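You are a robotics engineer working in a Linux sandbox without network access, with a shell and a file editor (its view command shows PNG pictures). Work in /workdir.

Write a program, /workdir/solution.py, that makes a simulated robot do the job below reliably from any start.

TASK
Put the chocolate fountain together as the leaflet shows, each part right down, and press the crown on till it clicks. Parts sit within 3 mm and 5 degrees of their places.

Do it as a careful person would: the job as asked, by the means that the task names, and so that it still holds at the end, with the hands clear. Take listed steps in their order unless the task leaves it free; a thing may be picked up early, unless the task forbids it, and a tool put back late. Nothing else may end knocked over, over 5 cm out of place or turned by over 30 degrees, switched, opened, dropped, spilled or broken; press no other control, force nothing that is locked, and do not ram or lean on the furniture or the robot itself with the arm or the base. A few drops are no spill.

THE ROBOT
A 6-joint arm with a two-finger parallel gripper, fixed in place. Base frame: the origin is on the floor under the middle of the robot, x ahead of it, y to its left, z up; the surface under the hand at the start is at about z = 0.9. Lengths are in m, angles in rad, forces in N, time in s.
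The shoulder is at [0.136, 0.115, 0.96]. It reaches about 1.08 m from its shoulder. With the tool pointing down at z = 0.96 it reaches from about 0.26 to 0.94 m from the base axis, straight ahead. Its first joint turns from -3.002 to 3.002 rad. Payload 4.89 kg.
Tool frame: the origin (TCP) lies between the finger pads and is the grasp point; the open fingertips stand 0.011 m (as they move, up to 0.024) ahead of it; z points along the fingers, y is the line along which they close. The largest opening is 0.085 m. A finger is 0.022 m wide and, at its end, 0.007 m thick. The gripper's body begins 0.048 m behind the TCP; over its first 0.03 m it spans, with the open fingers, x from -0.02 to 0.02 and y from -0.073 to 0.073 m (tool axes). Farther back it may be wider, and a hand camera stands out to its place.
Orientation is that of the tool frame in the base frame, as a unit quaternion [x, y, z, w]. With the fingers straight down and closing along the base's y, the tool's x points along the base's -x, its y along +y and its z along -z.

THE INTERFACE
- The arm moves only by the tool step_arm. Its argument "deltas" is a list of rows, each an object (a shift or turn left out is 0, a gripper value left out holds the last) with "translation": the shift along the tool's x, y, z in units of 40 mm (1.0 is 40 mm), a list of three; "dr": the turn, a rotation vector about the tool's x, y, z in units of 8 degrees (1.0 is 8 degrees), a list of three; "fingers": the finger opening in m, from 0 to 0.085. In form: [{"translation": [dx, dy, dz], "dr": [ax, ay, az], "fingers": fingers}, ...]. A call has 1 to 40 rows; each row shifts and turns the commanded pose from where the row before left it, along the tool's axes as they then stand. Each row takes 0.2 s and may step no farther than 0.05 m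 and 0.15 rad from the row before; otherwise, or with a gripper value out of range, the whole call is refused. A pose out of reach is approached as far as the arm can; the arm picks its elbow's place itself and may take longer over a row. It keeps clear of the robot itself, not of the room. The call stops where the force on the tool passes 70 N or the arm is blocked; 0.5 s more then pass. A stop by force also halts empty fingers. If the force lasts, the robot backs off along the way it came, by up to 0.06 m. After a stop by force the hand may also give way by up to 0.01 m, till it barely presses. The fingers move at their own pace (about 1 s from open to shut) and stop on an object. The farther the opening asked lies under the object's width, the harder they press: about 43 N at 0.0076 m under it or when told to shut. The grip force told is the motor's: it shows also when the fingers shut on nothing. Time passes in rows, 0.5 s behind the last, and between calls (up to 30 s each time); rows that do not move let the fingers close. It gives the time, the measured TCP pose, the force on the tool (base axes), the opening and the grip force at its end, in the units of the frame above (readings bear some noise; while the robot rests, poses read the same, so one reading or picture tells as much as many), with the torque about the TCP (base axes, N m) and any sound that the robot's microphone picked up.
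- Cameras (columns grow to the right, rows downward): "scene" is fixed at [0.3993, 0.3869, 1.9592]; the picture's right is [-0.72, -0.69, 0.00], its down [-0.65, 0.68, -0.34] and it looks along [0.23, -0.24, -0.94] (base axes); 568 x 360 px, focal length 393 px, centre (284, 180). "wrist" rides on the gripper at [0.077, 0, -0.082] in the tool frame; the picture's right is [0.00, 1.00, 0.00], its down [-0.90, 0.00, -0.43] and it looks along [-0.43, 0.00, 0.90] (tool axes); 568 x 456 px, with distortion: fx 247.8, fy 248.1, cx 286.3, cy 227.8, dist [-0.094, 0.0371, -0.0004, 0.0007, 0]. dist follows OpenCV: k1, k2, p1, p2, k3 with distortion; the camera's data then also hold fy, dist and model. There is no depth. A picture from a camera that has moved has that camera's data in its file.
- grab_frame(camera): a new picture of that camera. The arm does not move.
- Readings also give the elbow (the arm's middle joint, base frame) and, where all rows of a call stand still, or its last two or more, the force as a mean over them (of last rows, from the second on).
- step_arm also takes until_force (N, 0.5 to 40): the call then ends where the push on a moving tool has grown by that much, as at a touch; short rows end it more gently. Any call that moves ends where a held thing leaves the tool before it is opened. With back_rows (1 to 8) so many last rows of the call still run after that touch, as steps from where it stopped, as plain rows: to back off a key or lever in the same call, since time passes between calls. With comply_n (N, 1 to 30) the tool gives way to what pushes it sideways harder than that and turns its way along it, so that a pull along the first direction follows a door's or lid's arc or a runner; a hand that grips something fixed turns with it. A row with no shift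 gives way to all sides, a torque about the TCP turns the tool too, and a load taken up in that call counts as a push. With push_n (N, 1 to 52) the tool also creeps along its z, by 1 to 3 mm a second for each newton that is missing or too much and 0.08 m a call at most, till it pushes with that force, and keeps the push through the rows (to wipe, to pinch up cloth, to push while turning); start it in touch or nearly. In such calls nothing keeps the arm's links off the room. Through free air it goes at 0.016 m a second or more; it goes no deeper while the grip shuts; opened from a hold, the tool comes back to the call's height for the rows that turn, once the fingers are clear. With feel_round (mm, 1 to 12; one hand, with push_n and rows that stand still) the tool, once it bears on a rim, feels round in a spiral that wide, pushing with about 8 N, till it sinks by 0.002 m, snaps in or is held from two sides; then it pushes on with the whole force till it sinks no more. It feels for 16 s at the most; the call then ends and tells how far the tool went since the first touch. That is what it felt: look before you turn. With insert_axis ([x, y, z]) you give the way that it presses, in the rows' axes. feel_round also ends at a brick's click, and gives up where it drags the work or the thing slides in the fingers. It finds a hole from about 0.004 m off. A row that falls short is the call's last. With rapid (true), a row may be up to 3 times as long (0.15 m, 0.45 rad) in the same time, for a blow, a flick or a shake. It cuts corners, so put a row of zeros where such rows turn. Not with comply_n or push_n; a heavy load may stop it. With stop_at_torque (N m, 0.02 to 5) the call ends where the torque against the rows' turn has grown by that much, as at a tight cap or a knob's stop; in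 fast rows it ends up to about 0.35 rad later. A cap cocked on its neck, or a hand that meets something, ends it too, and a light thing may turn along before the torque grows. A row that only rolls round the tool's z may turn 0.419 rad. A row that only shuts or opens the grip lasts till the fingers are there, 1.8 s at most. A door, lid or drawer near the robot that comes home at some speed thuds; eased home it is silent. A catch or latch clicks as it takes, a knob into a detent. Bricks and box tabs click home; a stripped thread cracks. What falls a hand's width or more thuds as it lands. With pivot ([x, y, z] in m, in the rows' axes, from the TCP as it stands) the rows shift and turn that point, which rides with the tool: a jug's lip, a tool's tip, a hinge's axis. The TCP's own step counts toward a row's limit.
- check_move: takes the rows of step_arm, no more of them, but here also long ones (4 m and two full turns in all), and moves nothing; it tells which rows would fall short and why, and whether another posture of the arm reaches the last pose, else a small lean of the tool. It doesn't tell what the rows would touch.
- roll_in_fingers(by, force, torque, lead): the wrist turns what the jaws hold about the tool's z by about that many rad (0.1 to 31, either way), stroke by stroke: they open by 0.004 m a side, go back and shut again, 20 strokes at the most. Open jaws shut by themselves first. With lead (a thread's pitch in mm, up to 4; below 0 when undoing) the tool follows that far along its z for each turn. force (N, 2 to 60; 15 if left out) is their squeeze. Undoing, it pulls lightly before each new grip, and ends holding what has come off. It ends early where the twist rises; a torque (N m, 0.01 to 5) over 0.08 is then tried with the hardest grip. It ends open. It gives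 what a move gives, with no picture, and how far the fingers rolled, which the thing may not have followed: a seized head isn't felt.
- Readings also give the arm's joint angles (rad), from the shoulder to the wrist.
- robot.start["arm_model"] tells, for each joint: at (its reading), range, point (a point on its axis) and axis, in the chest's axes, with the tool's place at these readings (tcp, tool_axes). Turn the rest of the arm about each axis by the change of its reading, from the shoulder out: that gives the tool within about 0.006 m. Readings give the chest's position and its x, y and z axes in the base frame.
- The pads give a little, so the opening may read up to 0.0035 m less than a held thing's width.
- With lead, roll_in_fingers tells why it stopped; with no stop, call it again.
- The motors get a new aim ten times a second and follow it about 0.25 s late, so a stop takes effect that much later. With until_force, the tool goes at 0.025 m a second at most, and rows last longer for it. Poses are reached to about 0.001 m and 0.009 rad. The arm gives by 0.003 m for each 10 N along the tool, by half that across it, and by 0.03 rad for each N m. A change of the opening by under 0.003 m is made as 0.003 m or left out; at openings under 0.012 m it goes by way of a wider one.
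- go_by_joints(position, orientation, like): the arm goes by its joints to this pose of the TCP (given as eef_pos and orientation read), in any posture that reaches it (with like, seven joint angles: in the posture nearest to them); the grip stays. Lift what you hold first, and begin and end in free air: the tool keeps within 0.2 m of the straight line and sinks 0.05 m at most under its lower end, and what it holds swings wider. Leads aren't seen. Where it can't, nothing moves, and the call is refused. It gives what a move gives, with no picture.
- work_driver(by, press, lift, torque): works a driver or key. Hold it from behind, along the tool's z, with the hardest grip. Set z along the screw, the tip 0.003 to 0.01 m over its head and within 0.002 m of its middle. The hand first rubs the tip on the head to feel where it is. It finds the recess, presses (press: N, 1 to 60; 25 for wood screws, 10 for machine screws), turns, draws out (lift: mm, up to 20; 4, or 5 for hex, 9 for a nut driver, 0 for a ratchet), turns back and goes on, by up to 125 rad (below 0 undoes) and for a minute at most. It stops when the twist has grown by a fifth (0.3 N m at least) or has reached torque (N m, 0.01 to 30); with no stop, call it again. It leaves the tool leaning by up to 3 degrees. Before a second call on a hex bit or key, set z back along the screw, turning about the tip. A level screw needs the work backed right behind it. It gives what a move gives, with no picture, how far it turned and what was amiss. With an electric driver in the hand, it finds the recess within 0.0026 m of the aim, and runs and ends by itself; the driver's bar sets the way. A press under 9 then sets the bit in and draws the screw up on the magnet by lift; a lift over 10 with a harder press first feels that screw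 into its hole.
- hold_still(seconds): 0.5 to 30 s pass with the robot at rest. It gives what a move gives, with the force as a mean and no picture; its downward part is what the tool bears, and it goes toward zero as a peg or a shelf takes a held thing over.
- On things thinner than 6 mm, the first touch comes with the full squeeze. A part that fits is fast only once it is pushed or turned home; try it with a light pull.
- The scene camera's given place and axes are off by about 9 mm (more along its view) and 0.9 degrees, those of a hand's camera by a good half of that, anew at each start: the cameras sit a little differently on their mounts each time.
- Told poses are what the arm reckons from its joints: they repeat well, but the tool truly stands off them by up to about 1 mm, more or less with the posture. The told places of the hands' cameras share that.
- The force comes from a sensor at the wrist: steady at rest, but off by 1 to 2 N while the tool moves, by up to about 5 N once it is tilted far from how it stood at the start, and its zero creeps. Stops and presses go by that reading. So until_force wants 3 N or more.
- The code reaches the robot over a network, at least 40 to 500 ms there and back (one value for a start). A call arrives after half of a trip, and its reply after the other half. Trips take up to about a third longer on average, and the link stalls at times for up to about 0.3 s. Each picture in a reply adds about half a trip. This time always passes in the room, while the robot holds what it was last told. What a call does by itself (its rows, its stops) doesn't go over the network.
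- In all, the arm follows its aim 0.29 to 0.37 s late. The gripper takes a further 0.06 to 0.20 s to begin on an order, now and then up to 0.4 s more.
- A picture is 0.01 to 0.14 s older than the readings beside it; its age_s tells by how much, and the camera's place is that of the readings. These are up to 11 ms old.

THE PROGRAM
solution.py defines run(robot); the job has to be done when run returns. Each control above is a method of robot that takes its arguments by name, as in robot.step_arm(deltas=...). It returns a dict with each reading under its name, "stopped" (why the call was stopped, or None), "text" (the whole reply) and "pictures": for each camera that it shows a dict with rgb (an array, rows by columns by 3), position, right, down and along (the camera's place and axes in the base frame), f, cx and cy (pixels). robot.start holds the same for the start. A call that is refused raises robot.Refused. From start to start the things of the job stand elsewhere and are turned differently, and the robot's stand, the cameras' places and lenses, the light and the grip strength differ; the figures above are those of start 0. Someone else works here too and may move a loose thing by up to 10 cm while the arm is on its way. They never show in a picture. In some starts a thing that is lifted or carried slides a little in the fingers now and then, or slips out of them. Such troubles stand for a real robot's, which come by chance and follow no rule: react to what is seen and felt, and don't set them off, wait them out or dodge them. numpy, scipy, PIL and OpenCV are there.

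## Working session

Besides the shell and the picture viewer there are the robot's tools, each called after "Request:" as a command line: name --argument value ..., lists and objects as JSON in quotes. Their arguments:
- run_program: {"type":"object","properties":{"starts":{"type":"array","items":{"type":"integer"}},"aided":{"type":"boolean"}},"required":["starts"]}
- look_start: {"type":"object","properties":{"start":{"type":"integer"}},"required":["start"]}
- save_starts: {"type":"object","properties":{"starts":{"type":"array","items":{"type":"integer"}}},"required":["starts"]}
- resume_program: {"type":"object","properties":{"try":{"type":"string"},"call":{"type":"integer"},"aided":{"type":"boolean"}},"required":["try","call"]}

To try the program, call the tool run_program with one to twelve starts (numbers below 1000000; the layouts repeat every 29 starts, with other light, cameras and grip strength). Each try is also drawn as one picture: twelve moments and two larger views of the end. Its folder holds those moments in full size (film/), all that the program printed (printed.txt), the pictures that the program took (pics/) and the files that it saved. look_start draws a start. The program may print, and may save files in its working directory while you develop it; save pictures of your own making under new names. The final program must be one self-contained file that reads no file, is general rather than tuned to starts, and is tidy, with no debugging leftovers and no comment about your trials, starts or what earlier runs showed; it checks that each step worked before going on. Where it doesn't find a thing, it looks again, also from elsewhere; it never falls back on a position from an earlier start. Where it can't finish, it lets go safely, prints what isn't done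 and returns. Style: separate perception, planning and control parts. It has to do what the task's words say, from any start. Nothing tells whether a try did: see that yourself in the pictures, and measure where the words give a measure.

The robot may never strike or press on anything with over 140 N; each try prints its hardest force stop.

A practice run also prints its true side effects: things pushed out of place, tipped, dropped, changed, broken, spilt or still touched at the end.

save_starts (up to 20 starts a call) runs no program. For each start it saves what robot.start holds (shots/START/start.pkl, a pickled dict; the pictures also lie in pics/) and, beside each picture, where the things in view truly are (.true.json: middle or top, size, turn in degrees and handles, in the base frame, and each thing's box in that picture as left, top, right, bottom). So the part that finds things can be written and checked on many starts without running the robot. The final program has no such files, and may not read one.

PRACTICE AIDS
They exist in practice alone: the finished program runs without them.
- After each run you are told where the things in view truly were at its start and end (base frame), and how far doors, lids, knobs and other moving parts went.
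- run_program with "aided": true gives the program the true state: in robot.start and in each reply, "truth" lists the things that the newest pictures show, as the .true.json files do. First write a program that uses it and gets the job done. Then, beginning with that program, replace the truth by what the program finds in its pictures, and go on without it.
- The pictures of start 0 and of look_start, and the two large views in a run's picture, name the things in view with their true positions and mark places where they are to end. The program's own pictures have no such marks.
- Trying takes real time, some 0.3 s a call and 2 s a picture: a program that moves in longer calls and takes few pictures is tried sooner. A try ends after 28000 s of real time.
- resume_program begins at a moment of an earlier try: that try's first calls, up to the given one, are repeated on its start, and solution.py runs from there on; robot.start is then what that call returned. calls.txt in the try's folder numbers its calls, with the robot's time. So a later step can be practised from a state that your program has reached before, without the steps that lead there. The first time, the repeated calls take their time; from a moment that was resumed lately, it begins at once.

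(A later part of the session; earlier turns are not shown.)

```bash
cd /workdir; cat src/50_task.py
```

```text
# ======================================================================== looking about

# Rounds of views, each wider than the last: a point (x, y) of the mat, distance, azimuth, lean.
TOURS = (
    [(-0.08, y, 0.46, 0, 10) for y in (-0.25, 0, 0.25)] + [(-0.08, 0.22, 0.36, 80, 22), (-0.08, -0.22, 0.36, -80, 22)],
    [(x, y, 0.42, 60 * np.sign(y), 0) for x, y in ((0, -0.35), (-0.25, -0.3), (-0.25, 0), (-0.25, 0.3), (0, 0.35))],
    [(x, y, 0.34, 0, -10) for x in (0.05, -0.2) for y in np.sign(x) * np.linspace(-0.45, 0.45, 5)],
)


class Scout:
    """Moves the camera about and keeps the room's bodies up to date."""

    def __init__(self, arm, room):
        self.arm, self.room = arm, room
        self.stack = [BASE]

    def others(self, *shapes):
        """The known bodies but for some, with the one in the hand."""
        held = [] if self.arm.held is None else [self.arm.held]
        return [body for body in [*self.room.bodies.values(), *held] if body.shape not in shapes]

    def remember(self, bodies):
        self.room.bodies.update((body.shape, body) for body in bodies)

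    def take_stock(self):
        """Note whether any part's place is unknown, and give that."""
        self.room.unsure = len(self.others()) < len(SHAPES)
        return self.room.unsure

    def bearing(self, point):
        """The direction from the shoulder to a point, in degrees."""
        x, y, _ = point - self.room.kinematics.shoulder
        return np.arctan2(y, x) / DEG

    def look_at(self, target, distance, azimuth, lean):
        """A list with one view of a point, or an empty one if the hand cannot get there."""
        pose = plan_sight(self.room, target, distance, azimuth * DEG, lean * DEG, self.arm.opening)
        if pose is None:
            return []
        try:
            self.arm.travel(pose)
        except NoWay:
            return []
        return [self.arm.look()]

    def tour(self, stops):
        return [view for x, y, *way in stops for view in self.look_at(self.room.mat.point(x, y), *way)]

    # -------------------------------------------------------------------- the loose parts

    def locate_mat(self):
        """Find the mat from above, or else by sweeping the counter with the wrist camera."""
        self.room.mat = find_mat([self.arm.look_from_above()])
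        if self.room.mat is None:
            spots = [0.65 * heading(azimuth * DEG) + MAT_Z * UP for azimuth in (-50, -25, 0, 25, 50)]
            views = [view for spot in spots for view in self.look_at(spot, 0.5, self.bearing(spot), 10)]
            self.room.mat = find_mat(views)
        if self.room.mat is None:
            raise DeadEnd("the mat is not to be found")

    def locate_base(self):
        """Find the base and, from views all round it, the camera's mount; gives the views."""
        room = self.room
        for stops in (TOURS[0][:3], TOURS[1], TOURS[2]):
            views = self.tour(stops)
            room.mat = find_mat(views) or room.mat
            _, base = detect(BASE, [0], red_spots(views, room.mat), views, room.mat, [])
            if base is None:
                continue
            views += (self.tour(TOURS[0][3:4]) + self.look_at(base.middle, 0.24, 150, -45)
                      + self.look_at(base.middle, 0.27, 0, 40) + self.tour(TOURS[0][4:])
                      + self.look_at(base.middle, 0.24, -120, -35))
            base = calibrate(base, views)
            print(' base', [round(support(base, [view]), 2) for view in views])  # dbg
            if support(base, views) > SURE and not is_gone(base, views[-1:], []):
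                room.mat = find_mat(views[:len(stops)]) or room.mat
                room.bodies[BASE] = base
                return views
        raise DeadEnd("the base is not to be found")

    def survey(self):
        """Find the base and all the loose parts afresh."""
        room = self.room
        room.bodies.clear()
        room.unsure = True
        views = self.locate_base()
        self.remember(body for _, body in find_parts(SHAPES[1:], views, room.mat, self.others(), 0.08))
        self.remember(fit([resting(body, room.mat) for body in self.others()], views, calibrate=True))
        print(' mount', self.arm.mount.error * [1e3, 1e3, 1e3, 57.3, 57.3, 57.3])  # dbg
        self.search()
        if AUGER in room.bodies and room.bodies[AUGER].tilt < 45 * DEG:
            room.peg = Body(PEG, room.bodies[AUGER].foot, UP)

    def search(self):
        """Look all round for the parts whose places are not known, and closely at doubtful finds."""
        room = self.room
        for stops, margin in zip(TOURS, (0.08, 0.2, 0.3)):
            if self.take_stock():
                views = self.tour(stops)
                self.forget_moved(views)
                missing = [shape for shape in SHAPES if shape not in room.bodies]
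                print(' search', [shape.name for shape in missing])  # dbg
                finds = find_parts(missing, views, room.mat, self.others(), margin)
                self.remember(body for _, body in finds)
                for score, body in finds:
                    if score < SURE:
                        self.refit(body.shape, self.look_closely(body))
        self.take_stock()

    def look_closely(self, body):
        """A view of a loose part, or two unless it stands flat on the mat; the slender auger is seen from two sides."""
        azimuth = self.bearing(body.middle)
        if body.shape is AUGER and not body.lies:
            return self.look_at(body.middle, 0.24, azimuth + 45, 40) + self.look_at(body.middle, 0.24, azimuth - 45, 40)
        views = self.look_at(body.middle, 0.28, azimuth, 10)
        if abs(body.axis[2]) < np.cos(3 * DEG) or self.room.mat.inset(body.middle) < WELL_INSIDE or not views:
            views += self.look_at(body.middle, 0.22, azimuth + 70, 10)
        return views

    def forget_moved(self, views):
        """Forget the loose parts that are no longer where they were; gives whether there were any."""
        gone = [shape for shape, body in self.room.bodies.items()
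                if shape not in self.stack and is_gone(body, views, self.others())]
        for shape in gone:
            print('gone:', shape.name)  # dbg
            del self.room.bodies[shape]
        return bool(gone)

    def refit(self, shape, views):
        """Update a loose part from close views; forget it if they do not show it there."""
        before, others = self.room.bodies.pop(shape), self.others()
        if not views:
            return False
        score, body = find_near(before, views, self.room.mat, others)
        if np.pi in shape.rests:
            flipped_score, flipped = find_near(before.flipped, views, self.room.mat, others)
            print('  flipped', round(score, 2), round(flipped_score, 2))  # dbg
            if flipped_score > max(SURE, score + 0.05):
                score, body = flipped_score, flipped
        score = min(score, 1.8 * support(body, views[-1:], others))
        print('  refit', shape.name, round(score, 2), (body.middle - before.middle) * 1e3, round(body.tilt / DEG, 1), truth_error(body))  # dbg
        if score > PLAUSIBLE:
            self.room.bodies[shape] = body
        return score > PLAUSIBLE

    def inspect(self, shape):
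        """Look closely at a loose part, and find it anew if it has been moved; gives the views."""
        for _ in range(4):
            if shape not in self.room.bodies:
                self.search()
            if shape not in self.room.bodies:
                break
            views = self.look_closely(self.room.bodies[shape])
            if self.forget_moved(views):
                self.search()
            elif self.refit(shape, views):
                return views
        raise DeadEnd(f"the {shape.name} is not to be found")

    # -------------------------------------------------------------------- the stack

    def follow_stack(self, views, needed=PLAUSIBLE):
        """Update the stack for a small shift as a whole; gives whether the views show it."""
        stack = [self.room.bodies[shape] for shape in self.stack]
        score, bodies = find_stack(stack, views, self.others(*self.stack), 8 * MM, 0.8 * MM)
        print('  stack', round(score, 2), (bodies[0].foot - stack[0].foot)[:2] * 1e3, truth_error(bodies[0]))  # dbg
        if score > needed:
            self.remember(bodies)
        return score > needed

    def search_stack(self):
        """Look for a stack that has been moved, and for what has been moved with it."""
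        room, views = self.room, self.tour(TOURS[0][:3])
        riders = [shape for shape, body in room.bodies.items() if shape not in self.stack and room.over_base(body)]
        hits = [find_stack([room.bodies[shape] for shape in group], views, self.others(*group), 0.12, 3 * MM)
                for group in (self.stack, self.stack + riders)]
        score, bodies = max(hits, key=lambda hit: hit[0])
        print('  search stack', round(score, 2), len(bodies), (bodies[0].foot - room.bodies[BASE].foot)[:2] * 1e3, truth_error(bodies[0]))  # dbg
        if score > PLAUSIBLE:
            self.remember(bodies)
            room.move_mat(find_mat(views) or room.mat)
            print('  mat', room.mat, room.peg and room.peg.foot)  # dbg
            if self.forget_moved(views):
                self.search()

    def refit_seated(self, shapes, views, play):
        """Parts of the stack may be off sideways by their play, but hardly in height or tilt."""
        leeway = np.array([play, play, 0.2 * MM])
        guesses = [Guess(self.room.bodies[shape], leeway, (2 if shape is AUGER else 0.1) * DEG) for shape in shapes]
        self.remember(fit(guesses, views, self.others(*shapes), (3, 2, 1.5, 1.5)))

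    def measure_stack(self):
        """Look at the stack from two sides, and find it anew if it has been moved; gives the views."""
        for _ in range(2):
            top = self.room.bodies[self.stack[-1]].middle
            azimuth = self.bearing(top)
            views = self.look_at(top, 0.22, azimuth + 50, 25) + self.look_at(top, 0.22, azimuth - 50, 25)
            if views and self.follow_stack(views):
                return views
            self.search_stack()
        raise DeadEnd("the base is not to be found")

    def refit_base(self):
        """Measure how the bare base stands."""
        views = self.measure_stack()
        base, = fit([Guess(self.room.bodies[BASE], pivot=BASE.height / 2)], views, self.others(BASE))
        self.remember(fit([resting(base, self.room.mat)], views, self.others(BASE)))
        print('  base now', self.room.bodies[BASE].tilt / DEG, truth_error(self.room.bodies[BASE]))  # dbg

    def check_seated(self, step, needed=PLAUSIBLE):
        """Add a part to the stack if it is seen on its seat; note where else on the stack it is."""
        self.room.bodies.setdefault(step.shape, seat_of(self.room, step))   # there it would hide the stack
        views = self.measure_stack()
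        seat, others = seat_of(self.room, step), self.others(step.shape)
        body, = fit([Guess(seat, 3 * MM, 3 * DEG)], views, others, (6, 4, 3, 2, 2, 1.5))
        score = support(body, views, others)
        if score < SURE:
            score, body = find_askew(seat, passing_height(self.room, seat, self.stack) + 15 * MM, views, others)
        print('  seating', round(score, 2), (body.foot - seat.foot) * 1e3, round(angle_between(body.axis, seat.axis) / DEG, 1), truth_error(body))  # dbg
        debug(views[0], [body, *[self.room.bodies[s] for s in self.stack]])  # dbg
        self.room.bodies.pop(step.shape, None)
        if score < needed:
            return False
        highest = 8 * MM if step.shape is CROWN else 3 * MM
        if norm(body.foot - seat.foot) > highest or angle_between(body.axis, seat.axis) > 4.5 * DEG:
            self.room.bodies[step.shape] = body
            return False
        self.room.bodies[step.shape] = body if step.shape is CROWN else seat
        self.stack.append(step.shape)
        self.refit_seated([step.onto, step.shape], views, 1.5 * MM)
        return True


# ======================================================================== the job

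# Where to aim in repeated tries, along and across the way the hand faces.
NUDGES = np.array([(0, 0), (0, 0), (1.5, 0), (-1.5, 0), (0, 1.5), (0, -1.5)]) * MM
GIVE = np.diag([0.15, 0.15, 0.3]) * MM      # of the arm for each newton, in the tool's axes
OVERTRAVEL = 20 * MM    # seen end-on, a part may sit higher in the hand than it looks
MOST_TROUBLES = 14      # with any one step


class Job:
    def __init__(self, robot):
        self.room = Room(Kinematics(robot.start))
        self.arm = Arm(robot, self.room)
        self.scout = Scout(self.arm, self.room)
        self.home = self.arm.tool
        self.grip = None
        self.tried = {shape: [] for shape in SHAPES}    # grips, so that a poor one is not repeated
        self.clicked = False

    # -------------------------------------------------------------------- handling

    @property
    def holding(self):
        return self.arm.held is not None and self.arm.opening > self.grip.width / 5

    def take(self, shape, goal=None, rise=0.0):
        """Take hold of a part; gives whether the hold suits setting it on a goal from `rise` above."""
        arm, room = self.arm, self.room
        views = self.scout.inspect(shape)
        direct = goal and plan_grip(room, shape, arm.joints, self.tried[shape], goal, rise)
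        plan = direct or plan_grip(room, shape, arm.joints, self.tried[shape])
        if plan is None:
            raise DeadEnd(f"there is no way to grip the {shape.name}")
        grip, held, pose = plan
        self.grip = grip
        print('  grip lean', round(np.arctan2(-held.axis[0], -held.axis[2]) / DEG), 'z', pose.R[:, 2], bool(direct))  # dbg
        hover = hover_over(grip, room.bodies[shape])
        self.tried[shape].append(pose)
        arm.fingers(grip.open_width)
        arm.travel(pose.shifted(hover))
        if not self.scout.refit(shape, views + [arm.look()]) or room.bodies[shape].axis @ pose.R @ held.axis < 0.5:
            self.tried[shape].pop()
            raise Trouble(f"the {shape.name} has been moved")
        pose = nearest_tool_pose(pose, held, room.bodies[shape])
        arm.move(pose.shifted(0.9 * hover))
        if arm.line(pose, until_force=5) and norm(arm.tool.p - pose.p) > 3 * MM:
            raise Trouble(f"the hand met something on its way to the {shape.name}")
        print('  at grip', (arm.tool.p - pose.p) @ pose.R * 1e3, arm.force)  # dbg
        arm.fingers(0)
        print('  closed', round(arm.opening * 1e3, 1), arm.force)  # dbg
        if abs(arm.opening - grip.width + 1.5 * MM) > 4 * MM:
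            raise Trouble(f"the fingers missed the {shape.name}")
        self.tried[shape].pop()
        arm.held = grip.squared(room.bodies.pop(shape).in_hand(arm.tool))
        return bool(direct)

    def lift(self):
        """Raise the held part off the stack, or out from among its neighbours."""
        arm, room = self.arm, self.room
        part = arm.held.in_room(arm.tool)
        if room.over_base(part):
            shift = max(passing_height(room, part, self.scout.stack) + 15 * MM, 0) * room.bodies[BASE].axis
        else:
            shift = plan_lift(room, arm.aim, arm.opening, arm.held, 35 * MM) * (part.foot[2] < MAT_Z + 0.1)
        arm.move(arm.aim.shifted(shift), stride=0.008)

    def check_hold(self, view, refine=False):
        """See where the held part is between the pads; gives whether it has slid or turned."""
        arm, others = self.arm, self.scout.others(self.grip.shape)
        if not self.holding:
            raise Trouble(f"the {self.grip.shape.name} slipped out")
        if isinstance(self.grip, RimGrip):
            return False
        score, held = find_in_hand(arm.held, self.grip.pinch, view, others)
        slid = support(arm.held, [view], others) < 0.65 * score
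        print('  held', (held.middle - arm.held.middle) * 1e3, round(angle_between(held.axis, arm.held.axis) / DEG, 1), round(support(arm.held, [view], others), 2), round(score, 2), 'SLID' * int(slid), 'open', round(arm.opening * 1e3, 1), truth_error((held if slid or refine else arm.held).in_room(arm.tool)))  # dbg
        debug(view, [held, *[self.room.bodies[s] for s in self.scout.stack if s in self.room.bodies]])  # dbg
        if slid or refine:
            arm.held = held
        return slid

    def lower(self, goal, height, **options):
        """Bring the held part to a height over a goal, allowing for how the arm lags its aim."""
        arm = self.arm
        lag = across(arm.held.in_room(arm.aim).foot - arm.held.in_room(arm.tool).foot, goal.axis)
        shift = height * goal.axis + limited(lag, 1.5 * MM)
        why = arm.line(nearest_tool_pose(arm.aim, arm.held, goal).shifted(shift), **options)
        print('  lower', round(height * 1e3), 'lag', lag[:2] * 1e3, 'err', (arm.held.in_room(arm.tool).foot - goal.at(height)) * 1e3, arm.force)  # dbg
        return why

    def height_over(self, goal):
        return (self.arm.held.in_room(self.arm.tool).foot - goal.foot) @ goal.axis

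    def release(self, beside=()):
        """Let go of a part that has been set down, and rise clear of it and of those beside it."""
        arm, room, grip = self.arm, self.room, self.grip
        body = room.bodies[grip.shape] = arm.held.in_room(arm.tool)
        arm.fingers(grip.open_width)
        arm.held = None
        taller = max(room.bodies[shape].top[2] for shape in (grip.shape, *beside)) - body.top[2]
        hover = hover_over(grip, body)
        arm.move(arm.aim.shifted(hover + taller * unit(hover)))
        arm.fingers(0.085)

    def put_down(self):
        """Set the held part on a free place of the mat, as upright as can be."""
        arm = self.arm
        self.check_hold(arm.look())
        pose = plan_parking(self.room, self.grip, arm.held, arm.aim, arm.joints)
        print('  park', pose.p, 'tilt', round(arm.held.in_room(pose).tilt / DEG), 'z', pose.R[:, 2])  # dbg
        arm.travel(pose.shifted(55 * MM * UP))
        self.check_hold(arm.look())
        retreat = self.grip.retreat(arm.held.in_room(pose).axis)
        if retreat.any():
            self.tip_over(pose, retreat)
        else:
            arm.line(pose.shifted(-10 * MM * UP), until_force=4)
            self.release()

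    def tip_over(self, pose, retreat):
        """Stand the held tier on its edge, and draw the fingers out from under it."""
        arm = self.arm
        arm.line(pose, until_force=4)
        arm.fingers(self.grip.open_width)
        arm.held, self.room.unsure = None, True
        debug(arm.look(), [])  # dbg
        arm.move(arm.aim.shifted(retreat))
        debug(arm.look(), [])  # dbg
        arm.move(arm.aim.shifted(60 * MM * UP))
        arm.fingers(0.085)

    # -------------------------------------------------------------------- the steps

    def level_base(self):
        """Set the base further onto the mat if it rocks on the mat's edge."""
        arm, room = self.arm, self.room
        base = room.bodies[BASE]
        goal = plan_footing(room) if base.tilt > 2 * DEG else None
        if goal is None:
            return
        self.take(BASE, goal, 10 * MM)
        print('  level', base.middle, room.mat.inset(base.middle), goal.middle, room.mat.inset(goal.middle))  # dbg
        try:
            arm.move(arm.aim.shifted(16 * MM * UP), stride=0.004)
            self.lower(goal, 10 * MM, stride=0.008)
        finally:
            arm.line(arm.aim.shifted(-20 * MM * UP), until_force=6)
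            self.release()
        self.scout.refit_base()

    def make_room(self):
        """Put aside the parts that the stack would hem in, and what is in their way."""
        stack = self.scout.stack
        for _ in SHAPES:
            shape = plan_clearing(self.room, stack, self.arm.joints)
            if shape is None:
                break
            print('aside:', shape.name)  # dbg
            if shape in stack:
                stack.remove(shape)
            self.take(shape)
            self.lift()
            self.put_down()

    def sight_stack(self, step, view):
        """Measure the stack in the view that shows the held part; gives whether it could be done."""
        seen = self.scout.follow_stack([view], PLAUSIBLE if step.shape is BASIN else SURE)
        if seen:
            self.scout.refit_seated([step.onto], [view], 0.3 * MM)
        return seen

    def take_aim(self, step):
        """Hold the part well over its seat and in line with it; gives whether the stack was seen."""
        arm, room, scout = self.arm, self.room, self.scout
        for _ in range(4):
            goal = seat_of(room, step)
            rise = sighting_height(room, step, goal, scout.stack)
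            cost, pose = plan_placing(room, self.grip, arm.held, goal, rise, arm.joints)
            print('  place cost', round(cost, 2), 'z', pose.R[:, 2])  # dbg
            if not np.isfinite(cost):
                break
            arm.travel(pose.shifted(rise * goal.axis))
            view = arm.look()
            self.check_hold(view, refine=step.shape is not AUGER)
            seen = self.sight_stack(step, view)
            goal, part = seat_of(room, step), arm.held.in_room(arm.tool)
            if norm(part.foot - goal.at(rise)) < 5 * MM and angle_between(part.axis, goal.axis) < 3 * DEG:
                return seen
        raise Trouble(f"the {step.shape.name} cannot be set on as it is held")

    def is_down(self, step, goal, depth):
        """Whether the held part, sent to a depth past its seat, bears on it; it may have slid on the way."""
        near = 6 * MM if step.shape is CROWN else 3 * MM
        if abs(self.height_over(goal)) > near:
            self.check_hold(self.arm.look())
        print('  height', round(self.height_over(goal) * 1e3, 1), 'tilt', round(angle_between(self.arm.held.in_room(self.arm.tool).axis, goal.axis) / DEG, 1))  # dbg
        return 5 * MM - depth < self.height_over(goal) < near

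    def thread(self, step, ahead, aside):
        """Lower the held part onto its seat, aiming off by a nudge; gives whether it got there."""
        arm, room = self.arm, self.room
        seen = self.take_aim(step)
        goal = seat_of(room, step)
        self.lower(goal, self.height_over(goal) - 2 * MM)
        met = self.lower(goal, step.sleeve + 6 * MM, until_force=4)
        view = arm.look()
        slid = self.check_hold(view)
        if not (step.shape is not BASIN and self.sight_stack(step, view) or seen):
            raise Trouble("the stack does not show where it was")
        if met or slid:
            return False
        side = arm.tool.R[:, 1]
        goal = seat_of(room, step).shifted(ahead * np.cross(side, goal.axis) + aside * side)
        self.lower(goal, step.sleeve + 4 * MM, until_force=4)
        self.lower(goal, step.sleeve + 2 * MM, until_force=4)
        self.lower(goal, -8 * MM, until_force=6)
        if self.is_down(step, goal, 8 * MM):
            return True
        arm.line(arm.aim.shifted(-max(self.height_over(goal) + OVERTRAVEL, 0) * goal.axis), until_force=6)
        return self.is_down(step, goal, OVERTRAVEL)

    def centre(self):
        """Ease a seated part toward the base's axis, so that the play of the fits does not add up."""
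        arm, base = self.arm, self.room.bodies[BASE]
        for _ in range(2):
            off = across(base.foot - arm.held.in_room(arm.tool).foot, base.axis)
            print('  centre', off[:2] * 1e3, arm.force)  # dbg
            if norm(off) < 0.5 * MM or arm.line(arm.aim.shifted(limited(off, 0.8 * MM)), until_force=3):
                break
        print('  centred', across(base.foot - arm.held.in_room(arm.tool).foot, base.axis)[:2] * 1e3, arm.force)  # dbg

    def fit_part(self, step):
        """Fetch a part, set it on its seat and see that it sits there."""
        arm, room, scout = self.arm, self.room, self.scout
        goal = seat_of(room, step)
        for _ in range(4):
            direct = self.take(step.shape, goal, sighting_height(room, step, goal, scout.stack))
            self.lift()
            if direct:
                break
            self.put_down()
        else:
            raise Trouble(f"the {step.shape.name} cannot be stood upright")
        self.check_hold(arm.look())
        for nudge in NUDGES:
            if self.thread(step, *nudge):
                break
            print('again:', step.shape.name)  # dbg
            self.lift()
        else:
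            raise Trouble(f"the {step.shape.name} does not go down")
        if step.shape is not AUGER:
            self.centre()
        self.release(scout.stack)
        if not scout.check_seated(step):
            raise Trouble(f"the {step.shape.name} does not sit on its seat")

    def press_crown(self):
        """Press on the crown's rim with the fingertips, ever harder, till it clicks."""
        arm, crown = self.arm, self.room.bodies[CROWN]
        if not arm.clicks:
            pose = plan_press(self.room, crown, arm.joints)
            arm.fingers(PRESS_OPENING)
            arm.travel(pose.shifted(25 * MM * crown.axis))
            unloaded = arm.rest()
            arm.line(pose.shifted(-8 * MM * crown.axis), until_force=4)
            print('  touch', (arm.tool.p - pose.p) * 1e3, arm.force, pose.R[:, 2])  # dbg
            while (not arm.clicks and (arm.force - unloaded) @ crown.axis < 55
                   and (pose.p - arm.tool.p) @ crown.axis < 10 * MM):
                arm.move(arm.aim.shifted(-8 * pose.R @ GIVE @ pose.R.T @ crown.axis))
                print('  press', (arm.tool.p - pose.p) * 1e3, arm.force - unloaded, arm.opening)  # dbg
            arm.back_off(pose.p + 30 * MM * crown.axis - arm.aim.p)
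            arm.fingers(0.085)
        self.scout.stack.remove(CROWN)
        if not self.scout.check_seated(LEAFLET[-1]):
            arm.clicks = 0
            raise Trouble("the crown does not sit on its seat")
        if not arm.clicks:
            raise Trouble("the crown has not clicked")
        self.clicked = True

    # -------------------------------------------------------------------- the whole

    @property
    def step(self):
        return LEAFLET[min(len(self.scout.stack), len(LEAFLET)) - 1]

    def free_hand(self):
        """Put down what the hand still holds, or else open it and rise."""
        arm = self.arm
        arm.rest(1.0)
        if self.holding:
            self.lift()
            self.put_down()
        else:
            if arm.held is not None:
                arm.held, self.room.unsure = None, True
            elif self.grip and arm.opening < self.grip.open_width - 5 * MM:
                arm.fingers(self.grip.open_width)
            arm.rise(60 * MM)
            arm.fingers(0.085)

    def recover(self):
        """Free the hand and see how things stand."""
        scout, bodies = self.scout, self.room.bodies
        self.free_hand()
        if BASE not in bodies:
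            return
        step = self.step
        if step.shape in bodies:
            scout.measure_stack()
        else:
            scout.check_seated(step, SURE)
        scout.search()
        if step.shape not in bodies:
            scout.check_seated(step)
            scout.take_stock()

    def assemble(self):
        self.scout.locate_mat()
        troubles, shaken, reached = 0, False, 0
        while not self.clicked:
            if len(self.scout.stack) > reached:
                troubles, reached = 0, len(self.scout.stack)
            try:
                if shaken:
                    self.recover()
                shaken = False
                if BASE not in self.room.bodies:
                    self.scout.survey()
                print(' ' + self.step.shape.name)  # dbg
                if CROWN in self.scout.stack:
                    self.press_crown()
                    continue
                if self.scout.stack == [BASE]:
                    self.level_base()
                self.make_room()
                self.arm.clicks = 0
                self.fit_part(self.step)
            except Trouble as trouble:
                print(f"Trouble: {trouble}.")
                troubles, shaken = troubles + trouble.weight, True
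                if troubles > MOST_TROUBLES:
                    raise

    def let_go(self):
        """Free the hand; what cannot be put aside is set down right where it is."""
        try:
            self.free_hand()
        finally:
            if self.arm.held is not None:
                self.arm.line(self.arm.aim.shifted((COUNTER_Z - self.arm.aim.p[2]) * UP), until_force=4)
                self.release()

    def withdraw(self):
        """Go back to where the hand began, unless the fountain now stands near there."""
        if hand_gap(self.room, self.home, self.arm.opening) > 50 * MM:
            self.arm.travel(self.home)

    def report(self):
        left = [f"set on the {step.shape.name}" for step in LEAFLET if step.shape not in self.scout.stack]
        if self.clicked:
            print("The fountain is put together and its crown has clicked.")
        else:
            print("Not done: " + ", ".join([*left, "press the crown on"]) + ".")


def run(robot):
    job = Job(robot)

    def attempt(stage):
        try:
            stage()
        except (Trouble, robot.Refused) as trouble:
            print(f"Giving up: {trouble}.")

    attempt(job.assemble)
    if not job.clicked:
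        attempt(job.let_go)
    attempt(job.withdraw)
    job.report()
```

```bash
cd /workdir; cat src/20_perception.py
```

```text
# ======================================================================== perception

class Mount:
    """How the wrist camera truly sits: a shift and a turn in its own axes."""

    def __init__(self):
        self.error = np.zeros(6)
        self.spread = np.array([6 * MM] * 3 + [0.7 * DEG] * 3)


class View:
    """A picture with its camera, and the hand as it stood."""

    def __init__(self, picture, mount, tool=None, opening=None):
        self.mount, self.tool = mount, tool
        self.told = Pose(np.array(picture["position"], float), Rotation.from_matrix(
            np.array([picture[k] for k in ("right", "down", "along")]).T).as_matrix())
        self.focal = np.array([picture["f"], picture.get("fy", picture["f"])])
        self.centre = np.array([picture["cx"], picture["cy"]])
        self.lens = picture.get("dist", np.zeros(5))
        self.image = cv2.GaussianBlur(np.float32(picture["rgb"]), (0, 0), 0.6)
        self.opening = opening
        self.update()
        gx, gy = (cv2.Sobel(self.image, cv2.CV_32F, *d, scale=1 / 8) for d in ((1, 0), (0, 1)))
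        xx, yy, xy = ((a * b).mean(2) for a, b in ((gx, gx), (gy, gy), (gx, gy)))
        self.grain = np.sqrt(np.percentile(xx + yy, 25))
        self.sharp = np.dstack([xx - yy, 2 * xy]) / (xx + yy + 4 + 9 * self.grain ** 2)[..., None]
        self.broad = cv2.GaussianBlur(self.sharp, (0, 0), 1.2)
        self.busy = ndimage.maximum_filter(np.sqrt(xx + yy), 15) > 8 + 2 * self.grain
        self.grey = ndimage.maximum_filter(self.image.min(2) > 0.75 * self.image.max(2), 7)
        self.white = cv2.GaussianBlur(self.image.min(2), (0, 0), 1.0)
        self.rough = cv2.GaussianBlur(np.minimum(np.sqrt(xx + yy), 12), (0, 0), 2.0)

    def update(self):
        """Apply the mount's error, and blank out the gripper."""
        error = self.mount.error
        self.eye = self.told.p + self.told.R @ error[:3]
        self.axes = self.told.R @ turn(error[3:])
        blocked = np.zeros(self.image.shape[:2], np.uint8)
        if self.tool is not None:
            for prism in hand_prisms(self.opening):
                corners = np.clip(self.project(self.tool.p + prism @ self.tool.R.T), -4000, 4000)
                cv2.fillConvexPoly(blocked, cv2.convexHull(np.int32(np.rint(corners))), 1)
        blocked[[0, -1]] = blocked[:, [0, -1]] = 1
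        self.free = cv2.dilate(blocked, np.ones((7, 7), np.uint8)) == 0

    def project(self, points):
        local = (points - self.eye) @ self.axes
        depth = np.maximum(local[..., 2], 5 * MM)
        x, y = local[..., 0] / depth, local[..., 1] / depth
        k1, k2, p1, p2 = self.lens[:4]
        r2 = np.minimum(x * x + y * y, 3)
        gain = 1 + k1 * r2 + k2 * r2 * r2
        return np.stack([x * gain + 2 * p1 * x * y + p2 * (r2 + 2 * x * x),
                         y * gain + p1 * (r2 + 2 * y * y) + 2 * p2 * x * y], -1) * self.focal + self.centre

    def pixels(self, uv):
        """Row and column indices, kept inside the picture."""
        rows, cols = self.free.shape
        return (np.clip(np.rint(uv[..., 1]), 0, rows - 1).astype(int),
                np.clip(np.rint(uv[..., 0]), 0, cols - 1).astype(int))

    @staticmethod
    def sample(image, uv):
        uv = np.float32(uv)
        return cv2.remap(image, uv[..., 0], uv[..., 1], cv2.INTER_CUBIC, borderMode=cv2.BORDER_REPLICATE)


@dataclass
class Outline:
    """A body's edge points in a view."""
    points: np.ndarray      # base frame
    uv: np.ndarray          # in the picture
    normal: np.ndarray      # across the edge, in the picture
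    gain: np.ndarray        # pixels along the normal for a shift of the point


def outline(view, body, others=(), spacing=3.0, cropped=True):
    """The edge points of a body that a view shows, about `spacing` pixels apart."""
    body = body.in_room(view.tool)
    axes = shortest_turn(UP, body.axis)
    step = spacing * norm(view.eye - body.middle) / view.focal[0]
    points, tangents = body.shape.edges((view.eye - body.foot) @ axes, step)
    points, tangents = body.foot + points @ axes.T, tangents @ axes.T
    uv = view.project(points)
    slope = np.stack([view.project(points + 1e-5 * e) - uv for e in np.eye(3)], -1) / 1e-5
    along = np.einsum("nij,nj->ni", slope, tangents)
    normal = unit(along)[:, ::-1] * [1, -1]
    keep = norm(along) * step > 0.25 * spacing
    if cropped:
        keep &= view.free[view.pixels(uv)]
    for other in others:
        other = other.in_room(view.tool)
        if other.shape is not body.shape and keep.any() and _may_hide(other, body, view.eye):
            axes = shortest_turn(UP, other.axis)
            keep &= ~other.shape.hides((points - other.foot) @ axes, (view.eye - other.foot) @ axes)
    return Outline(points[keep], uv[keep], normal[keep], np.einsum("ni,nij->nj", normal, slope)[keep])


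def _may_hide(other, body, eye):
    sizes = [np.arcsin(min(1.0, np.hypot(b.shape.radius, b.shape.height / 2) / norm(b.middle - eye)))
             for b in (other, body)]
    return angle_between(other.middle - eye, body.middle - eye) < sum(sizes)


def find_edges(view, edge, reach):
    """How far along its normal each point's edge lies, and how much that counts."""
    steps = np.arange(-reach - 4, reach + 4.01, 0.5)
    line = edge.uv[:, None] + steps[:, None] * edge.normal[:, None]
    tangent = edge.normal[:, None, ::-1] * [1, -1]
    profile = sum(view.sample(view.image, line + k * tangent) for k in (-1, 0, 1)) / 3
    slope = profile[:, 2:] - profile[:, :-2]
    strength = norm(slope) / np.sqrt(3)
    crisp = strength - norm(ndimage.uniform_filter1d(slope, 13, axis=1)) / np.sqrt(3)
    strength, crisp = strength[:, 6:-6], crisp[:, 7:-7]
    steps = steps[6:-6]
    left, here, right = strength[:, :-2], strength[:, 1:-1], strength[:, 2:]
    merit = np.where((here >= right) & (here > left),
                     np.sqrt(np.maximum(crisp, 0)) * np.exp(-(steps[2:-2] / reach) ** 2), 0)
    index = np.arange(len(merit)), merit.argmax(1)
    left, here, right = left[index], here[index], right[index]
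    offset = steps[2:-2][index[1]] + 0.25 * (left - right) / np.minimum(left - 2 * here + right, -1e-6)
    weight = np.clip((crisp[index] - 1 - 2 * view.grain) / 12, 0, 1) * (merit[index] > 0)
    return np.where(weight > 0, offset, 0), weight


def _robust(weight, offset, reach):
    """Weights for a least-squares fit that count far edges less."""
    return weight / (1 + (4 * offset / reach) ** 2) / (0.5 * reach) ** 2


def _doubled(normal):
    """A direction with its angle doubled, so that its sign does not count."""
    return np.stack([normal[:, 0] ** 2 - normal[:, 1] ** 2, 2 * normal[:, 0] * normal[:, 1]], 1)


def _tally(edge, directions, free):
    """How well the picture's edge directions at an outline's points agree with it: (sums, counts).

    One straight edge is not enough: the points that run the rarer way have to agree as well.
    """
    normals = _doubled(edge.normal)
    agreement, counts = (directions * normals).sum(-1) * free, free.sum(-1)
    rare = normals @ normals.sum(0) < 0
    ceiling = 0.25 + (agreement[..., rare].sum(-1) + 1) / (free[..., rare].sum(-1) + 2)
    return np.minimum(agreement.sum(-1), ceiling * counts), counts


def _lies_high(feet, axis):
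    """Whether augers neither stand nor lie on the mat or the counter."""
    return abs(axis[2]) < np.cos(25 * DEG) and feet[:, 2].mean() + axis[2] * AUGER.height / 2 > MAT_Z + 25 * MM


def _streak(view, feet, axis):
    """How much the middle of augers stands out from both their sides: (sums, counts).

    An auger is whiter than the mat, and rougher than the basin that it may have fallen into.
    """
    line = feet[:, None] + np.linspace(0.05, 0.95, 20)[:, None] * AUGER.height * axis
    aside = unit(np.cross(line - view.eye, axis)) * AUGER.radius
    image, core, clear = (view.rough, (-0.4, 0.4), 3) if _lies_high(feet, axis) else (view.white, (0,), 25)
    left, right, *middle = (view.pixels(view.project(line + k * aside)) for k in (-1.5, 1.5, *core))
    step = np.mean([image[index] for index in middle], axis=0) - np.maximum(image[left], image[right])
    return (np.clip(step / clear, -1, 1) * view.free[middle[0]]).sum(1), view.free[middle[0]].sum(1)


def joint_support(bodies, views, others=()):
    """How well the pictures bear out some bodies: about 0 for not at all, up to 1."""
    total, count = 0.0, 0
    for view, body in product(views, bodies):
        edge = outline(view, body, [*bodies, *others])
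        if len(edge.uv):
            sums, counts = _tally(edge, view.sample(view.sharp, edge.uv[None])[0], np.ones(len(edge.uv)))
            total, count = total + sums, count + counts
        if body.shape is AUGER and len(bodies) == 1:
            placed = body.in_room(view.tool)
            sums, counts = _streak(view, placed.foot[None], placed.axis)
            total, count = total + sums[0], count + counts[0]
    return total / (count + 12)


def support(body, views, others=()):
    return joint_support([body], views, others)


@dataclass
class Guess:
    """A body with how far its point at height `pivot`, and its axis, may be off."""
    body: Body
    shift: object = 5 * MM
    tilt: object = 5 * DEG
    pivot: float = 0.0


def fit(guesses, views, others=(), reaches=(4, 3, 2, 2, 1.5), calibrate=False):
    """Move the bodies, and the camera's mount if asked, till their edges lie on the pictures'."""
    bodies = [guess.body for guess in guesses]
    mount, size = views[0].mount, 5 * len(bodies) + 6
    for reach in reaches:
        normal_matrix, pull = np.zeros((size, size)), np.zeros(size)

        def add(columns, jacobian, wanted, weight):
            normal_matrix[np.ix_(columns, columns)] += jacobian.T @ (jacobian * weight[:, None])
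            pull[columns] += jacobian.T @ (weight * wanted)

        mount_columns = np.arange(size - 6, size)
        add(mount_columns, np.eye(6), -mount.error * calibrate,
            1 / (mount.spread * (1 if calibrate else 1e-5)) ** 2)
        sideways = [shortest_turn(UP, body.axis)[:, :2] for body in bodies]
        for i, (guess, body) in enumerate(zip(guesses, bodies)):
            own = 5 * i + np.arange(5)
            add(own[:3], np.eye(3), guess.body.at(guess.pivot) - body.at(guess.pivot),
                np.ones(3) / np.square(guess.shift))
            add(own[3:], sideways[i], guess.body.axis - body.axis, np.ones(3) / np.square(guess.tilt))
            for view in views:
                edge = outline(view, body, [*bodies, *others])
                if not len(edge.uv):
                    continue
                offset, weight = find_edges(view, edge, reach)
                frame = view.tool.R if body.held else np.eye(3)
                moment = np.cross(edge.points - body.in_room(view.tool).at(guess.pivot), edge.gain)
                jacobian = np.hstack([
                    edge.gain @ frame, moment @ frame @ np.cross(body.axis, sideways[i].T).T,
                    -edge.gain @ view.told.R, -np.cross(edge.points - view.eye, edge.gain) @ view.axes])
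                add(np.r_[own, mount_columns], jacobian, offset, _robust(weight, offset, reach))
        step = np.linalg.solve(normal_matrix, pull)
        for i, (guess, body) in enumerate(zip(guesses, bodies)):
            axis = unit(body.axis + sideways[i] @ step[5 * i + 3:5 * i + 5])
            foot = body.at(guess.pivot) + step[5 * i:5 * i + 3] - guess.pivot * axis
            bodies[i] = replace(body, foot=foot, axis=axis)
        if calibrate:
            mount.error = mount.error + step[-6:]
            for view in views:
                view.update()
    return bodies


def calibrate(base, views):
    """Find the camera's mount from views of the base from many sides; gives the base."""
    mount, best = views[0].mount, (-1.0, None, None)
    for offset in sorted(product((0, -7 * MM, 7 * MM), repeat=3), key=np.count_nonzero):
        mount.error = np.r_[offset, 0, 0, 0]
        for view in views:
            view.update()
        start = Guess(base.shifted(views[0].told.R @ offset), 10 * MM, pivot=BASE.height / 2)
        found, = fit([start], views, reaches=(10, 8, 6, 6, 4, 4, 3, 2, 2, 1.5), calibrate=True)
        best = max(best, (support(found, views), found, mount.error), key=lambda item: item[0])
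        if best[0] > 0.8:
            break
    mount.error = best[2]
    for view in views:
        view.update()
    return best[1]


# ------------------------------------------------------------------------ finding things

SURE, PLAUSIBLE = 0.55, 0.42    # support
WELL_INSIDE = 12 * MM           # of the mat's edge, so that a part does not rock on it


@dataclass(frozen=True)
class Mat:
    """The draining mat; its x points away from the robot, across its short side."""
    centre: np.ndarray
    azimuth: float
    half = np.array([0.16, 0.39])

    @property
    def axes(self):
        return turn(self.azimuth * UP)[:2, :2]

    def local(self, points):
        return (points[..., :2] - self.centre) @ self.axes

    def point(self, x, y, z=MAT_Z):
        return np.append(self.centre + self.axes @ [x, y], z)

    def inset(self, points):
        """How far inside the edge points lie."""
        return (self.half - np.abs(self.local(points))).min(-1)


def resting(body, mat, shift=4 * MM):
    """The guess for a loose body: it stands flat if it is on end and well on the mat."""
    half, axis = body.shape.height / 2, UP * np.sign(body.axis[2])
    level = 2 * DEG if body.shape is BASE else 12 * DEG     # the base may have a foot off the mat
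    if (angle_between(body.axis, axis) < level and mat.inset(body.middle) > WELL_INSIDE
            and abs(body.middle[2] - half - MAT_Z) < 5 * MM):
        flat = Body(body.shape, np.append(body.middle[:2], MAT_Z + half) - half * axis, axis)
        return Guess(flat, np.array([shift, shift, 0.2 * MM]), (1 if body.shape is AUGER else 0.1) * DEG)
    return Guess(body, shift, 5 * DEG, body.shape.height / 2)


def lying_flat(body, mat):
    """Guesses at and round a body's place that it lies on its side, on the mat or the counter."""
    shape, half = body.shape, body.shape.height / 2
    tilt = min(shape.rests, key=lambda rest: abs(rest - body.tilt))
    if not body.lies or abs(tilt - body.tilt) > 6 * DEG:
        return []
    along = unit(across(body.axis, UP))
    axis = np.sin(tilt) * along + np.cos(tilt) * UP
    floors = {MAT_Z if mat.inset(end) > 0 else COUNTER_Z for end in (body.foot, body.top)}
    feet = [np.append(body.middle[:2], floor + shape.depth_under_middle(tilt)) - half * axis
            + (a * along + b * np.cross(along, UP)) * MM for floor, a, b in product(floors, (-3, 0, 3), (-3, 0, 3))]
    return [Guess(Body(shape, foot, axis), np.array([4, 4, 0.05]) * MM, np.array([5, 5, 0.1]) * DEG, half)
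            for foot in feet]


def _plan_grid(z, pitch):
    """Points all over the counter within the arm's reach."""
    x, y = np.meshgrid(np.arange(0.25, 1.15, pitch), np.arange(-0.9, 1.0, pitch), indexing="ij")
    return np.dstack([x, y, np.full_like(x, z)])


def _mean_over(views, points, value):
    """For each point, the mean of value(view, pixels) over the views that show it."""
    total, seen = np.zeros(points.shape[:-1]), np.zeros(points.shape[:-1])
    for view in views:
        index = view.pixels(view.project(points))
        free = view.free[index] & ((points - view.eye) @ view.axes[:, 2] > 0)
        total += free * value(view, index)
        seen += free
    return total / np.maximum(seen, 1)


def _blueness(view, index):
    red, green, blue = np.moveaxis(view.image[index] + 1, -1, 0)
    return np.clip(np.log(blue / red), 0, 0.3) / 0.3 * (green > 1.04 * red) * (blue > 0.95 * green) * (blue > 45)


def _redness(view, index):
    red, green, blue = np.moveaxis(view.image[index] + 1, -1, 0)
    return (red > 1.9 * green) & (blue > 0.62 * green) & (red > 60)


def find_mat(views, pitch=4 * MM):
    """Where a rectangle of the mat's size covers the most blue, or None."""
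    grid = _plan_grid(MAT_Z, pitch)
    blue = np.float32(_mean_over(views, grid, _blueness))
    offsets = np.moveaxis(np.mgrid[-110:111, -110:111], 0, -1) * pitch
    best = (0.25, None)
    for azimuth in np.arange(-15, 15.1, 0.5) * DEG:
        inside = np.float32(np.clip(Mat(np.zeros(2), azimuth).inset(offsets) / pitch + 0.5, 0, 1))
        cover = cv2.filter2D(blue, -1, inside / inside.sum(), borderType=cv2.BORDER_CONSTANT)
        if cover.max() > best[0]:
            best = (cover.max(), Mat(grid[cover > cover.max() - 5e-4][:, :2].mean(0), azimuth))
    return best[1]


def red_spots(views, mat):
    """Places round the largest red patch near the mat, where the base may stand."""
    grid = _plan_grid(MAT_Z + 0.06, 4 * MM)
    near = (mat.inset(grid) > -0.2) & (mat.local(grid)[..., 0] < mat.half[0])
    red = ndimage.gaussian_filter(_mean_over(views, grid, _redness) * near, 9)
    peak = grid[np.unravel_index(np.argmax(red), red.shape)]
    return grid[(norm(grid - peak) < 0.07) & (red.max() > 0.25)][:, :2]


def busy_spots(views, mat, known, margin):
    """Places on and round the mat with edges near them that no known body explains."""
    spots = _plan_grid(MAT_Z + 0.015, 4 * MM).reshape(-1, 3)
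    (x, y), (deep, wide) = mat.local(spots).T, mat.half
    spots = spots[(x > -deep - margin - 0.1) & (x < deep + 0.02) & (np.abs(y) < wide + margin)]
    for body in known:
        if body.tilt < 45 * DEG:
            spots = spots[norm(spots[:, :2] - body.middle[:2]) > min(body.shape.radius, BASE.radius)]
        else:
            spots = spots[body.distance(spots) > 8 * MM]
    return spots[_mean_over(views, spots, lambda view, index: view.busy[index]) > 0.45][:, :2]


def _shifted_evidence(view, edge, shifts):
    """How well an outline lies on the picture's edges at each of many shifts: (sums, counts)."""
    index = view.pixels(view.project(edge.points + shifts[:, None]))
    return _tally(edge, view.broad[index], view.free[index])


def _evidence(view, shape, axis, feet):
    """A quick, coarse support for a shape at many places close together: (sums, counts)."""
    if shape is AUGER and not _lies_high(feet, axis):
        return _streak(view, feet, axis)
    sample = Body(shape, feet.mean(0), axis)
    edge = outline(view, sample, spacing=4 + shape.radius / 0.015, cropped=False)
    return np.add(_shifted_evidence(view, edge, feet - sample.foot), _streak(view, feet, axis) if shape is AUGER else 0)


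def _scan(shape, axis, spots, views, mat, keep):
    """The best few places for a shape that rests with its axis one way: (score, body)."""
    floor = np.interp(mat.inset(spots), [-0.01, 0.01], [COUNTER_Z, MAT_Z])
    feet = np.c_[spots, floor + shape.depth_under_middle(angle_between(axis, UP))] - axis * shape.height / 2
    _, tiles = np.unique(np.floor(spots / 0.07) @ [1, 1000], return_inverse=True)
    total, count = np.zeros(len(spots)), np.zeros(len(spots))
    for tile, view in product(range(tiles.max() + 1), views):
        members = np.flatnonzero(tiles == tile)
        if view.free[view.pixels(view.project(feet[members] + axis * shape.height / 2))].any():
            sums, counts = _evidence(view, shape, axis, feet[members])
            total[members] += sums
            count[members] += counts
    score, best = total / (count + 15), []
    for _ in range(keep):
        i = np.argmax(score)
        best.append((score[i], Body(shape, feet[i], axis)))
        score[norm(spots - spots[i]) < 0.015] = -1
    return best


def detect(shape, tilts, spots, views, mat, known):
    """Search the spots for a shape that rests at one of the tilts; gives (support, body)."""
    best = (0.0, None)
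    for tilt in tilts:
        ways = max(1, int(np.sin(tilt) * np.pi * max(shape.height, 2 * shape.radius) / (6 * MM)))
        places = spots
        if ways > 1:
            middles = np.c_[spots, np.full(len(spots), MAT_Z + 0.015)]
            places = spots[_mean_over(views, middles, lambda view, index: view.grey[index]) > 0.45]
        if not len(places):
            continue
        axes = [np.sin(tilt) * heading(2 * np.pi * k / ways) + np.cos(tilt) * UP for k in range(ways)]
        hits = [hit for axis in axes for hit in _scan(shape, axis, places, views, mat, 4 if ways == 1 else 3)]
        for _, body in sorted(hits, key=lambda hit: -hit[0])[:10]:
            body, = fit([Guess(body, 6 * MM, 8 * DEG, shape.height / 2)], views, known, (4, 3, 3, 2, 2, 1.5))
            if abs(body.middle[2] - shape.depth_under_middle(body.tilt) - MAT_Z + 4 * MM) < 12 * MM:
                best = max(best, (support(body, views, known), body), key=lambda hit: hit[0])
        if best[0] > SURE:
            break
    return best


def find_parts(shapes, views, mat, known, margin):
    """What is found of some shapes, first of those that stand: a list of (support, body)."""
    found = {}
    for standing, shape in product((True, False), shapes):
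        if shape not in found:
            others = [*known, *(body for _, body in found.values())]
            score, body = detect(shape, shape.rests[:1] if standing else shape.rests,
                                 busy_spots(views, mat, others, margin), views, mat, others)
            print('     detect', shape.name, standing, round(score, 2))  # dbg
            if score > (SURE if standing else PLAUSIBLE):
                found[shape] = score, body
    return list(found.values())


def _best_places(shape, axis, feet, views, frame):
    """The best two of some places, given in a frame, for a shape with its axis one way: (score, body)."""
    sums, counts = np.sum([_evidence(view, shape, frame.R @ axis, frame.p + feet @ frame.R.T)
                           for view in views], axis=0)
    score = sums / (counts + 15)
    return [(score[i], Body(shape, feet[i], axis)) for i in np.argsort(-score)[:2]]


def _likeliest(shape, axes, points, pivot, views, frame):
    """The ten best bodies with one of the axes and their pivot at one of the points of a frame."""
    hits = [hit for axis in axes for hit in _best_places(shape, axis, points - pivot * axis, views, frame)]
    return [body for _, body in sorted(hits, key=lambda hit: -hit[0])[:10]]


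def find_in_hand(held, pivot, view, others):
    """Where a part is between the pads: (support, body).

    It may have slid or turned; the greater the turn, the more support it takes to believe it.
    """
    side = np.cross([0, 1, 0], held.axis)
    slides = np.array([a * held.axis + b * side for a, b in product(np.arange(-32, 9, 2), np.arange(-9, 10))]) * MM
    points = held.at(pivot) + slides[slides @ held.axis > pivot - held.shape.height - 8 * MM]
    axes = [turn([0, tilt, 0]) @ held.axis for tilt in np.arange(-20 * DEG, 20 * DEG, 1.2 * MM / max(pivot, 30 * MM))]
    hits = []
    for body in [held, *_likeliest(held.shape, axes, points, pivot, [view], view.tool)]:
        leeway = np.array([1.5, 0.5, 1.5])
        found, = fit([Guess(replace(body, held=True), leeway * MM, leeway * DEG, pivot)],
                     [view], others, (3, 2, 2, 1.5, 1.5))
        hits.append((support(found, [view], others), found))
    best = max(hits, key=lambda hit: hit[0] - 0.8 * angle_between(hit[1].axis, held.axis))
    return hits[0] if hits[0][0] > 0.88 * best[0] else best


def find_askew(near, rise, views, others):
    """Where a part is that may hang or lean, up to `rise` over a body: (support, body)."""
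    pivot = near.shape.height / 2
    points = near.middle + np.array(list(product((-3, 0, 3), (-3, 0, 3), np.arange(0, rise / MM, 2.5)))) * MM
    axes = [shortest_turn(UP, near.axis) @ turn(tilt * heading(azimuth)) @ UP for tilt in np.arange(0, 31, 6) * DEG
            for azimuth in np.linspace(0, 2 * np.pi, 1 + int(tilt / DEG), False)]
    starts = _likeliest(near.shape, axes, points, pivot, views, ROOM_FRAME)
    bodies = [fit([Guess(body, 4 * MM, 5 * DEG, pivot)], views, others)[0] for body in [near, *starts]]
    return max(((support(body, views, others), body) for body in bodies), key=lambda hit: hit[0])


def _skyline(stack):
    """How high the stack is at each millimetre from its axis."""
    heights = np.full(400, MAT_Z)
    for body in stack:
        radius, height = body.shape.profile(0.4 * MM).T
        np.maximum.at(heights, np.int32(radius / MM), body.foot[2] + height)
    return heights


def _perches(shape, stack, step):
    """Where a shape can rest on or against the stack: rows of (tilt, its middle as x, y, z).

    The axis leans toward x, and x and y are from the stack's axis.
    """
    points = np.array([r * heading(t) + (h - shape.height / 2) * UP for r, h in shape.profile(8 * MM)
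                       for t in np.linspace(0, 2 * np.pi, 4 + int(r / (1.5 * MM)), False)])
    reach = BASIN.radius + max(shape.radius, shape.height / 2) / 2
    spots = np.array([spot for spot in product(np.arange(-reach, reach, 4 * MM), repeat=2) if norm(spot) < reach])
    tilts, skyline = np.linspace(0, np.pi, 1 + int(np.pi / step)), _skyline(stack)
    heights = np.array([(skyline[np.int32(norm(spots[:, None] + turned[:, :2]) / MM)] - turned[:, 2]).max(1)
                        for turned in (points @ turn([0, -tilt, 0]) for tilt in tilts)])
    tilt, spot = np.nonzero(heights <= ndimage.minimum_filter1d(heights, 3, axis=0, mode="mirror") + 0.2 * MM)
    return np.c_[tilts[tilt], spots[spot], heights[tilt, spot]]


def find_fallen(shape, stack, views, others):
    """Where a part is that has fallen onto the stack or leans against it: (support, body)."""
    step = 7 * MM / max(shape.radius, shape.height / 2, 40 * MM)
    perches, hits = _perches(shape, stack, step), []
    print('perches', len(perches))  # dbg
    for tilt in np.unique(perches[:, 0]):
        for azimuth in np.linspace(0, 2 * np.pi, 1 + int(2 * np.pi * np.sin(tilt) / step), False):
            axis = np.sin(tilt) * heading(azimuth) + np.cos(tilt) * UP
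            middles = perches[perches[:, 0] == tilt, 1:] @ turn(-azimuth * UP) + stack[0].foot * [1, 1, 0]
            hits += _best_places(shape, axis, middles - axis * shape.height / 2, views, ROOM_FRAME)
    starts = [body for _, body in sorted(hits, key=lambda hit: -hit[0])[:40]]
    bodies = [fit([Guess(body, 6 * MM, 8 * DEG, shape.height / 2)], views, others, (4, 3, 3, 2, 2, 1.5))[0]
              for body in starts]
    find_fallen.all = [(support(body, views, others), body, a) for body, a in zip(bodies, starts)]  # dbg
    return max(((support(body, views, others), body) for body in bodies), key=lambda hit: hit[0])


def find_near(near, views, mat, others):
    """Where exactly a loose part is that rests about like a body: (support, body).

    Pictures tell the height of a lying part poorly, so it is taken to lie flat if they allow.
    """
    def best(guesses):
        bodies = [fit([guess], views, others, (6, 4, 3, 2, 2, 1.5))[0] for guess in guesses]
        return max(((support(body, views, others), body) for body in bodies),
                   key=lambda hit: hit[0], default=(0.0, None))

    score, body = best([resting(near, mat)])
    flat = best(lying_flat(near, mat))
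    if flat[0] > max(PLAUSIBLE, score - 0.12):
        return flat
    if score < SURE + 0.08 and len(views) > 1:
        askew = find_askew(near, 15 * MM, views, others)
        if askew[0] > max(SURE, score + 0.1):
            return askew
    return score, body


def find_stack(stack, views, others, span, pitch):
    """The stack, which may have been shifted sideways by up to `span`: (support, bodies)."""
    def settled(shift):
        for reach in (3, 2, 1.5, 1.5):
            bodies = [body.shifted(shift) for body in stack]
            normal_matrix, pull = np.eye(2) / (3 * MM) ** 2, np.zeros(2)
            for view, body in product(views, bodies):
                edge = outline(view, body, [*bodies, *others])
                if len(edge.uv):
                    offset, weight = find_edges(view, edge, reach)
                    weight = _robust(weight, offset, reach)
                    normal_matrix += edge.gain[:, :2].T @ (edge.gain[:, :2] * weight[:, None])
                    pull += edge.gain[:, :2].T @ (weight * offset)
            shift = shift + np.append(np.linalg.solve(normal_matrix, pull), 0)
        bodies = [body.shifted(shift) for body in stack]
        return joint_support(bodies, views, others) - 0.1 * norm(shift) / span, bodies

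    shifts = np.array([(x, y, 0) for x, y in product(np.arange(-span, span + pitch / 2, pitch), repeat=2)])
    score = np.zeros(len(shifts))
    for view, body in product(views, stack):
        edge = outline(view, body, [*stack, *others])
        score += np.concatenate([_shifted_evidence(view, edge, some)[0] for some in np.array_split(shifts, 16)])
    peaks = [np.zeros(3)]
    for _ in range(3):
        peaks.append(shifts[np.argmax(score)])
        score[norm(shifts - peaks[-1]) < 2.5 * pitch] = -np.inf
    return max(map(settled, peaks), key=lambda hit: hit[0])


def is_gone(body, views, others):
    """Whether views that should show most of a body show nothing of it."""
    views = [view for view in views if len(outline(view, body, others).uv)
             > max(30, 0.7 * len(outline(view, body, cropped=False).uv))]
    if not views:
        return False
    body, = fit([Guess(body, 2 * MM, 2 * DEG, body.shape.height / 2)], views, others)
    print('     seen', body.shape.name, round(support(body, views, others), 2))  # dbg
    return support(body, views, others) < 0.3
```

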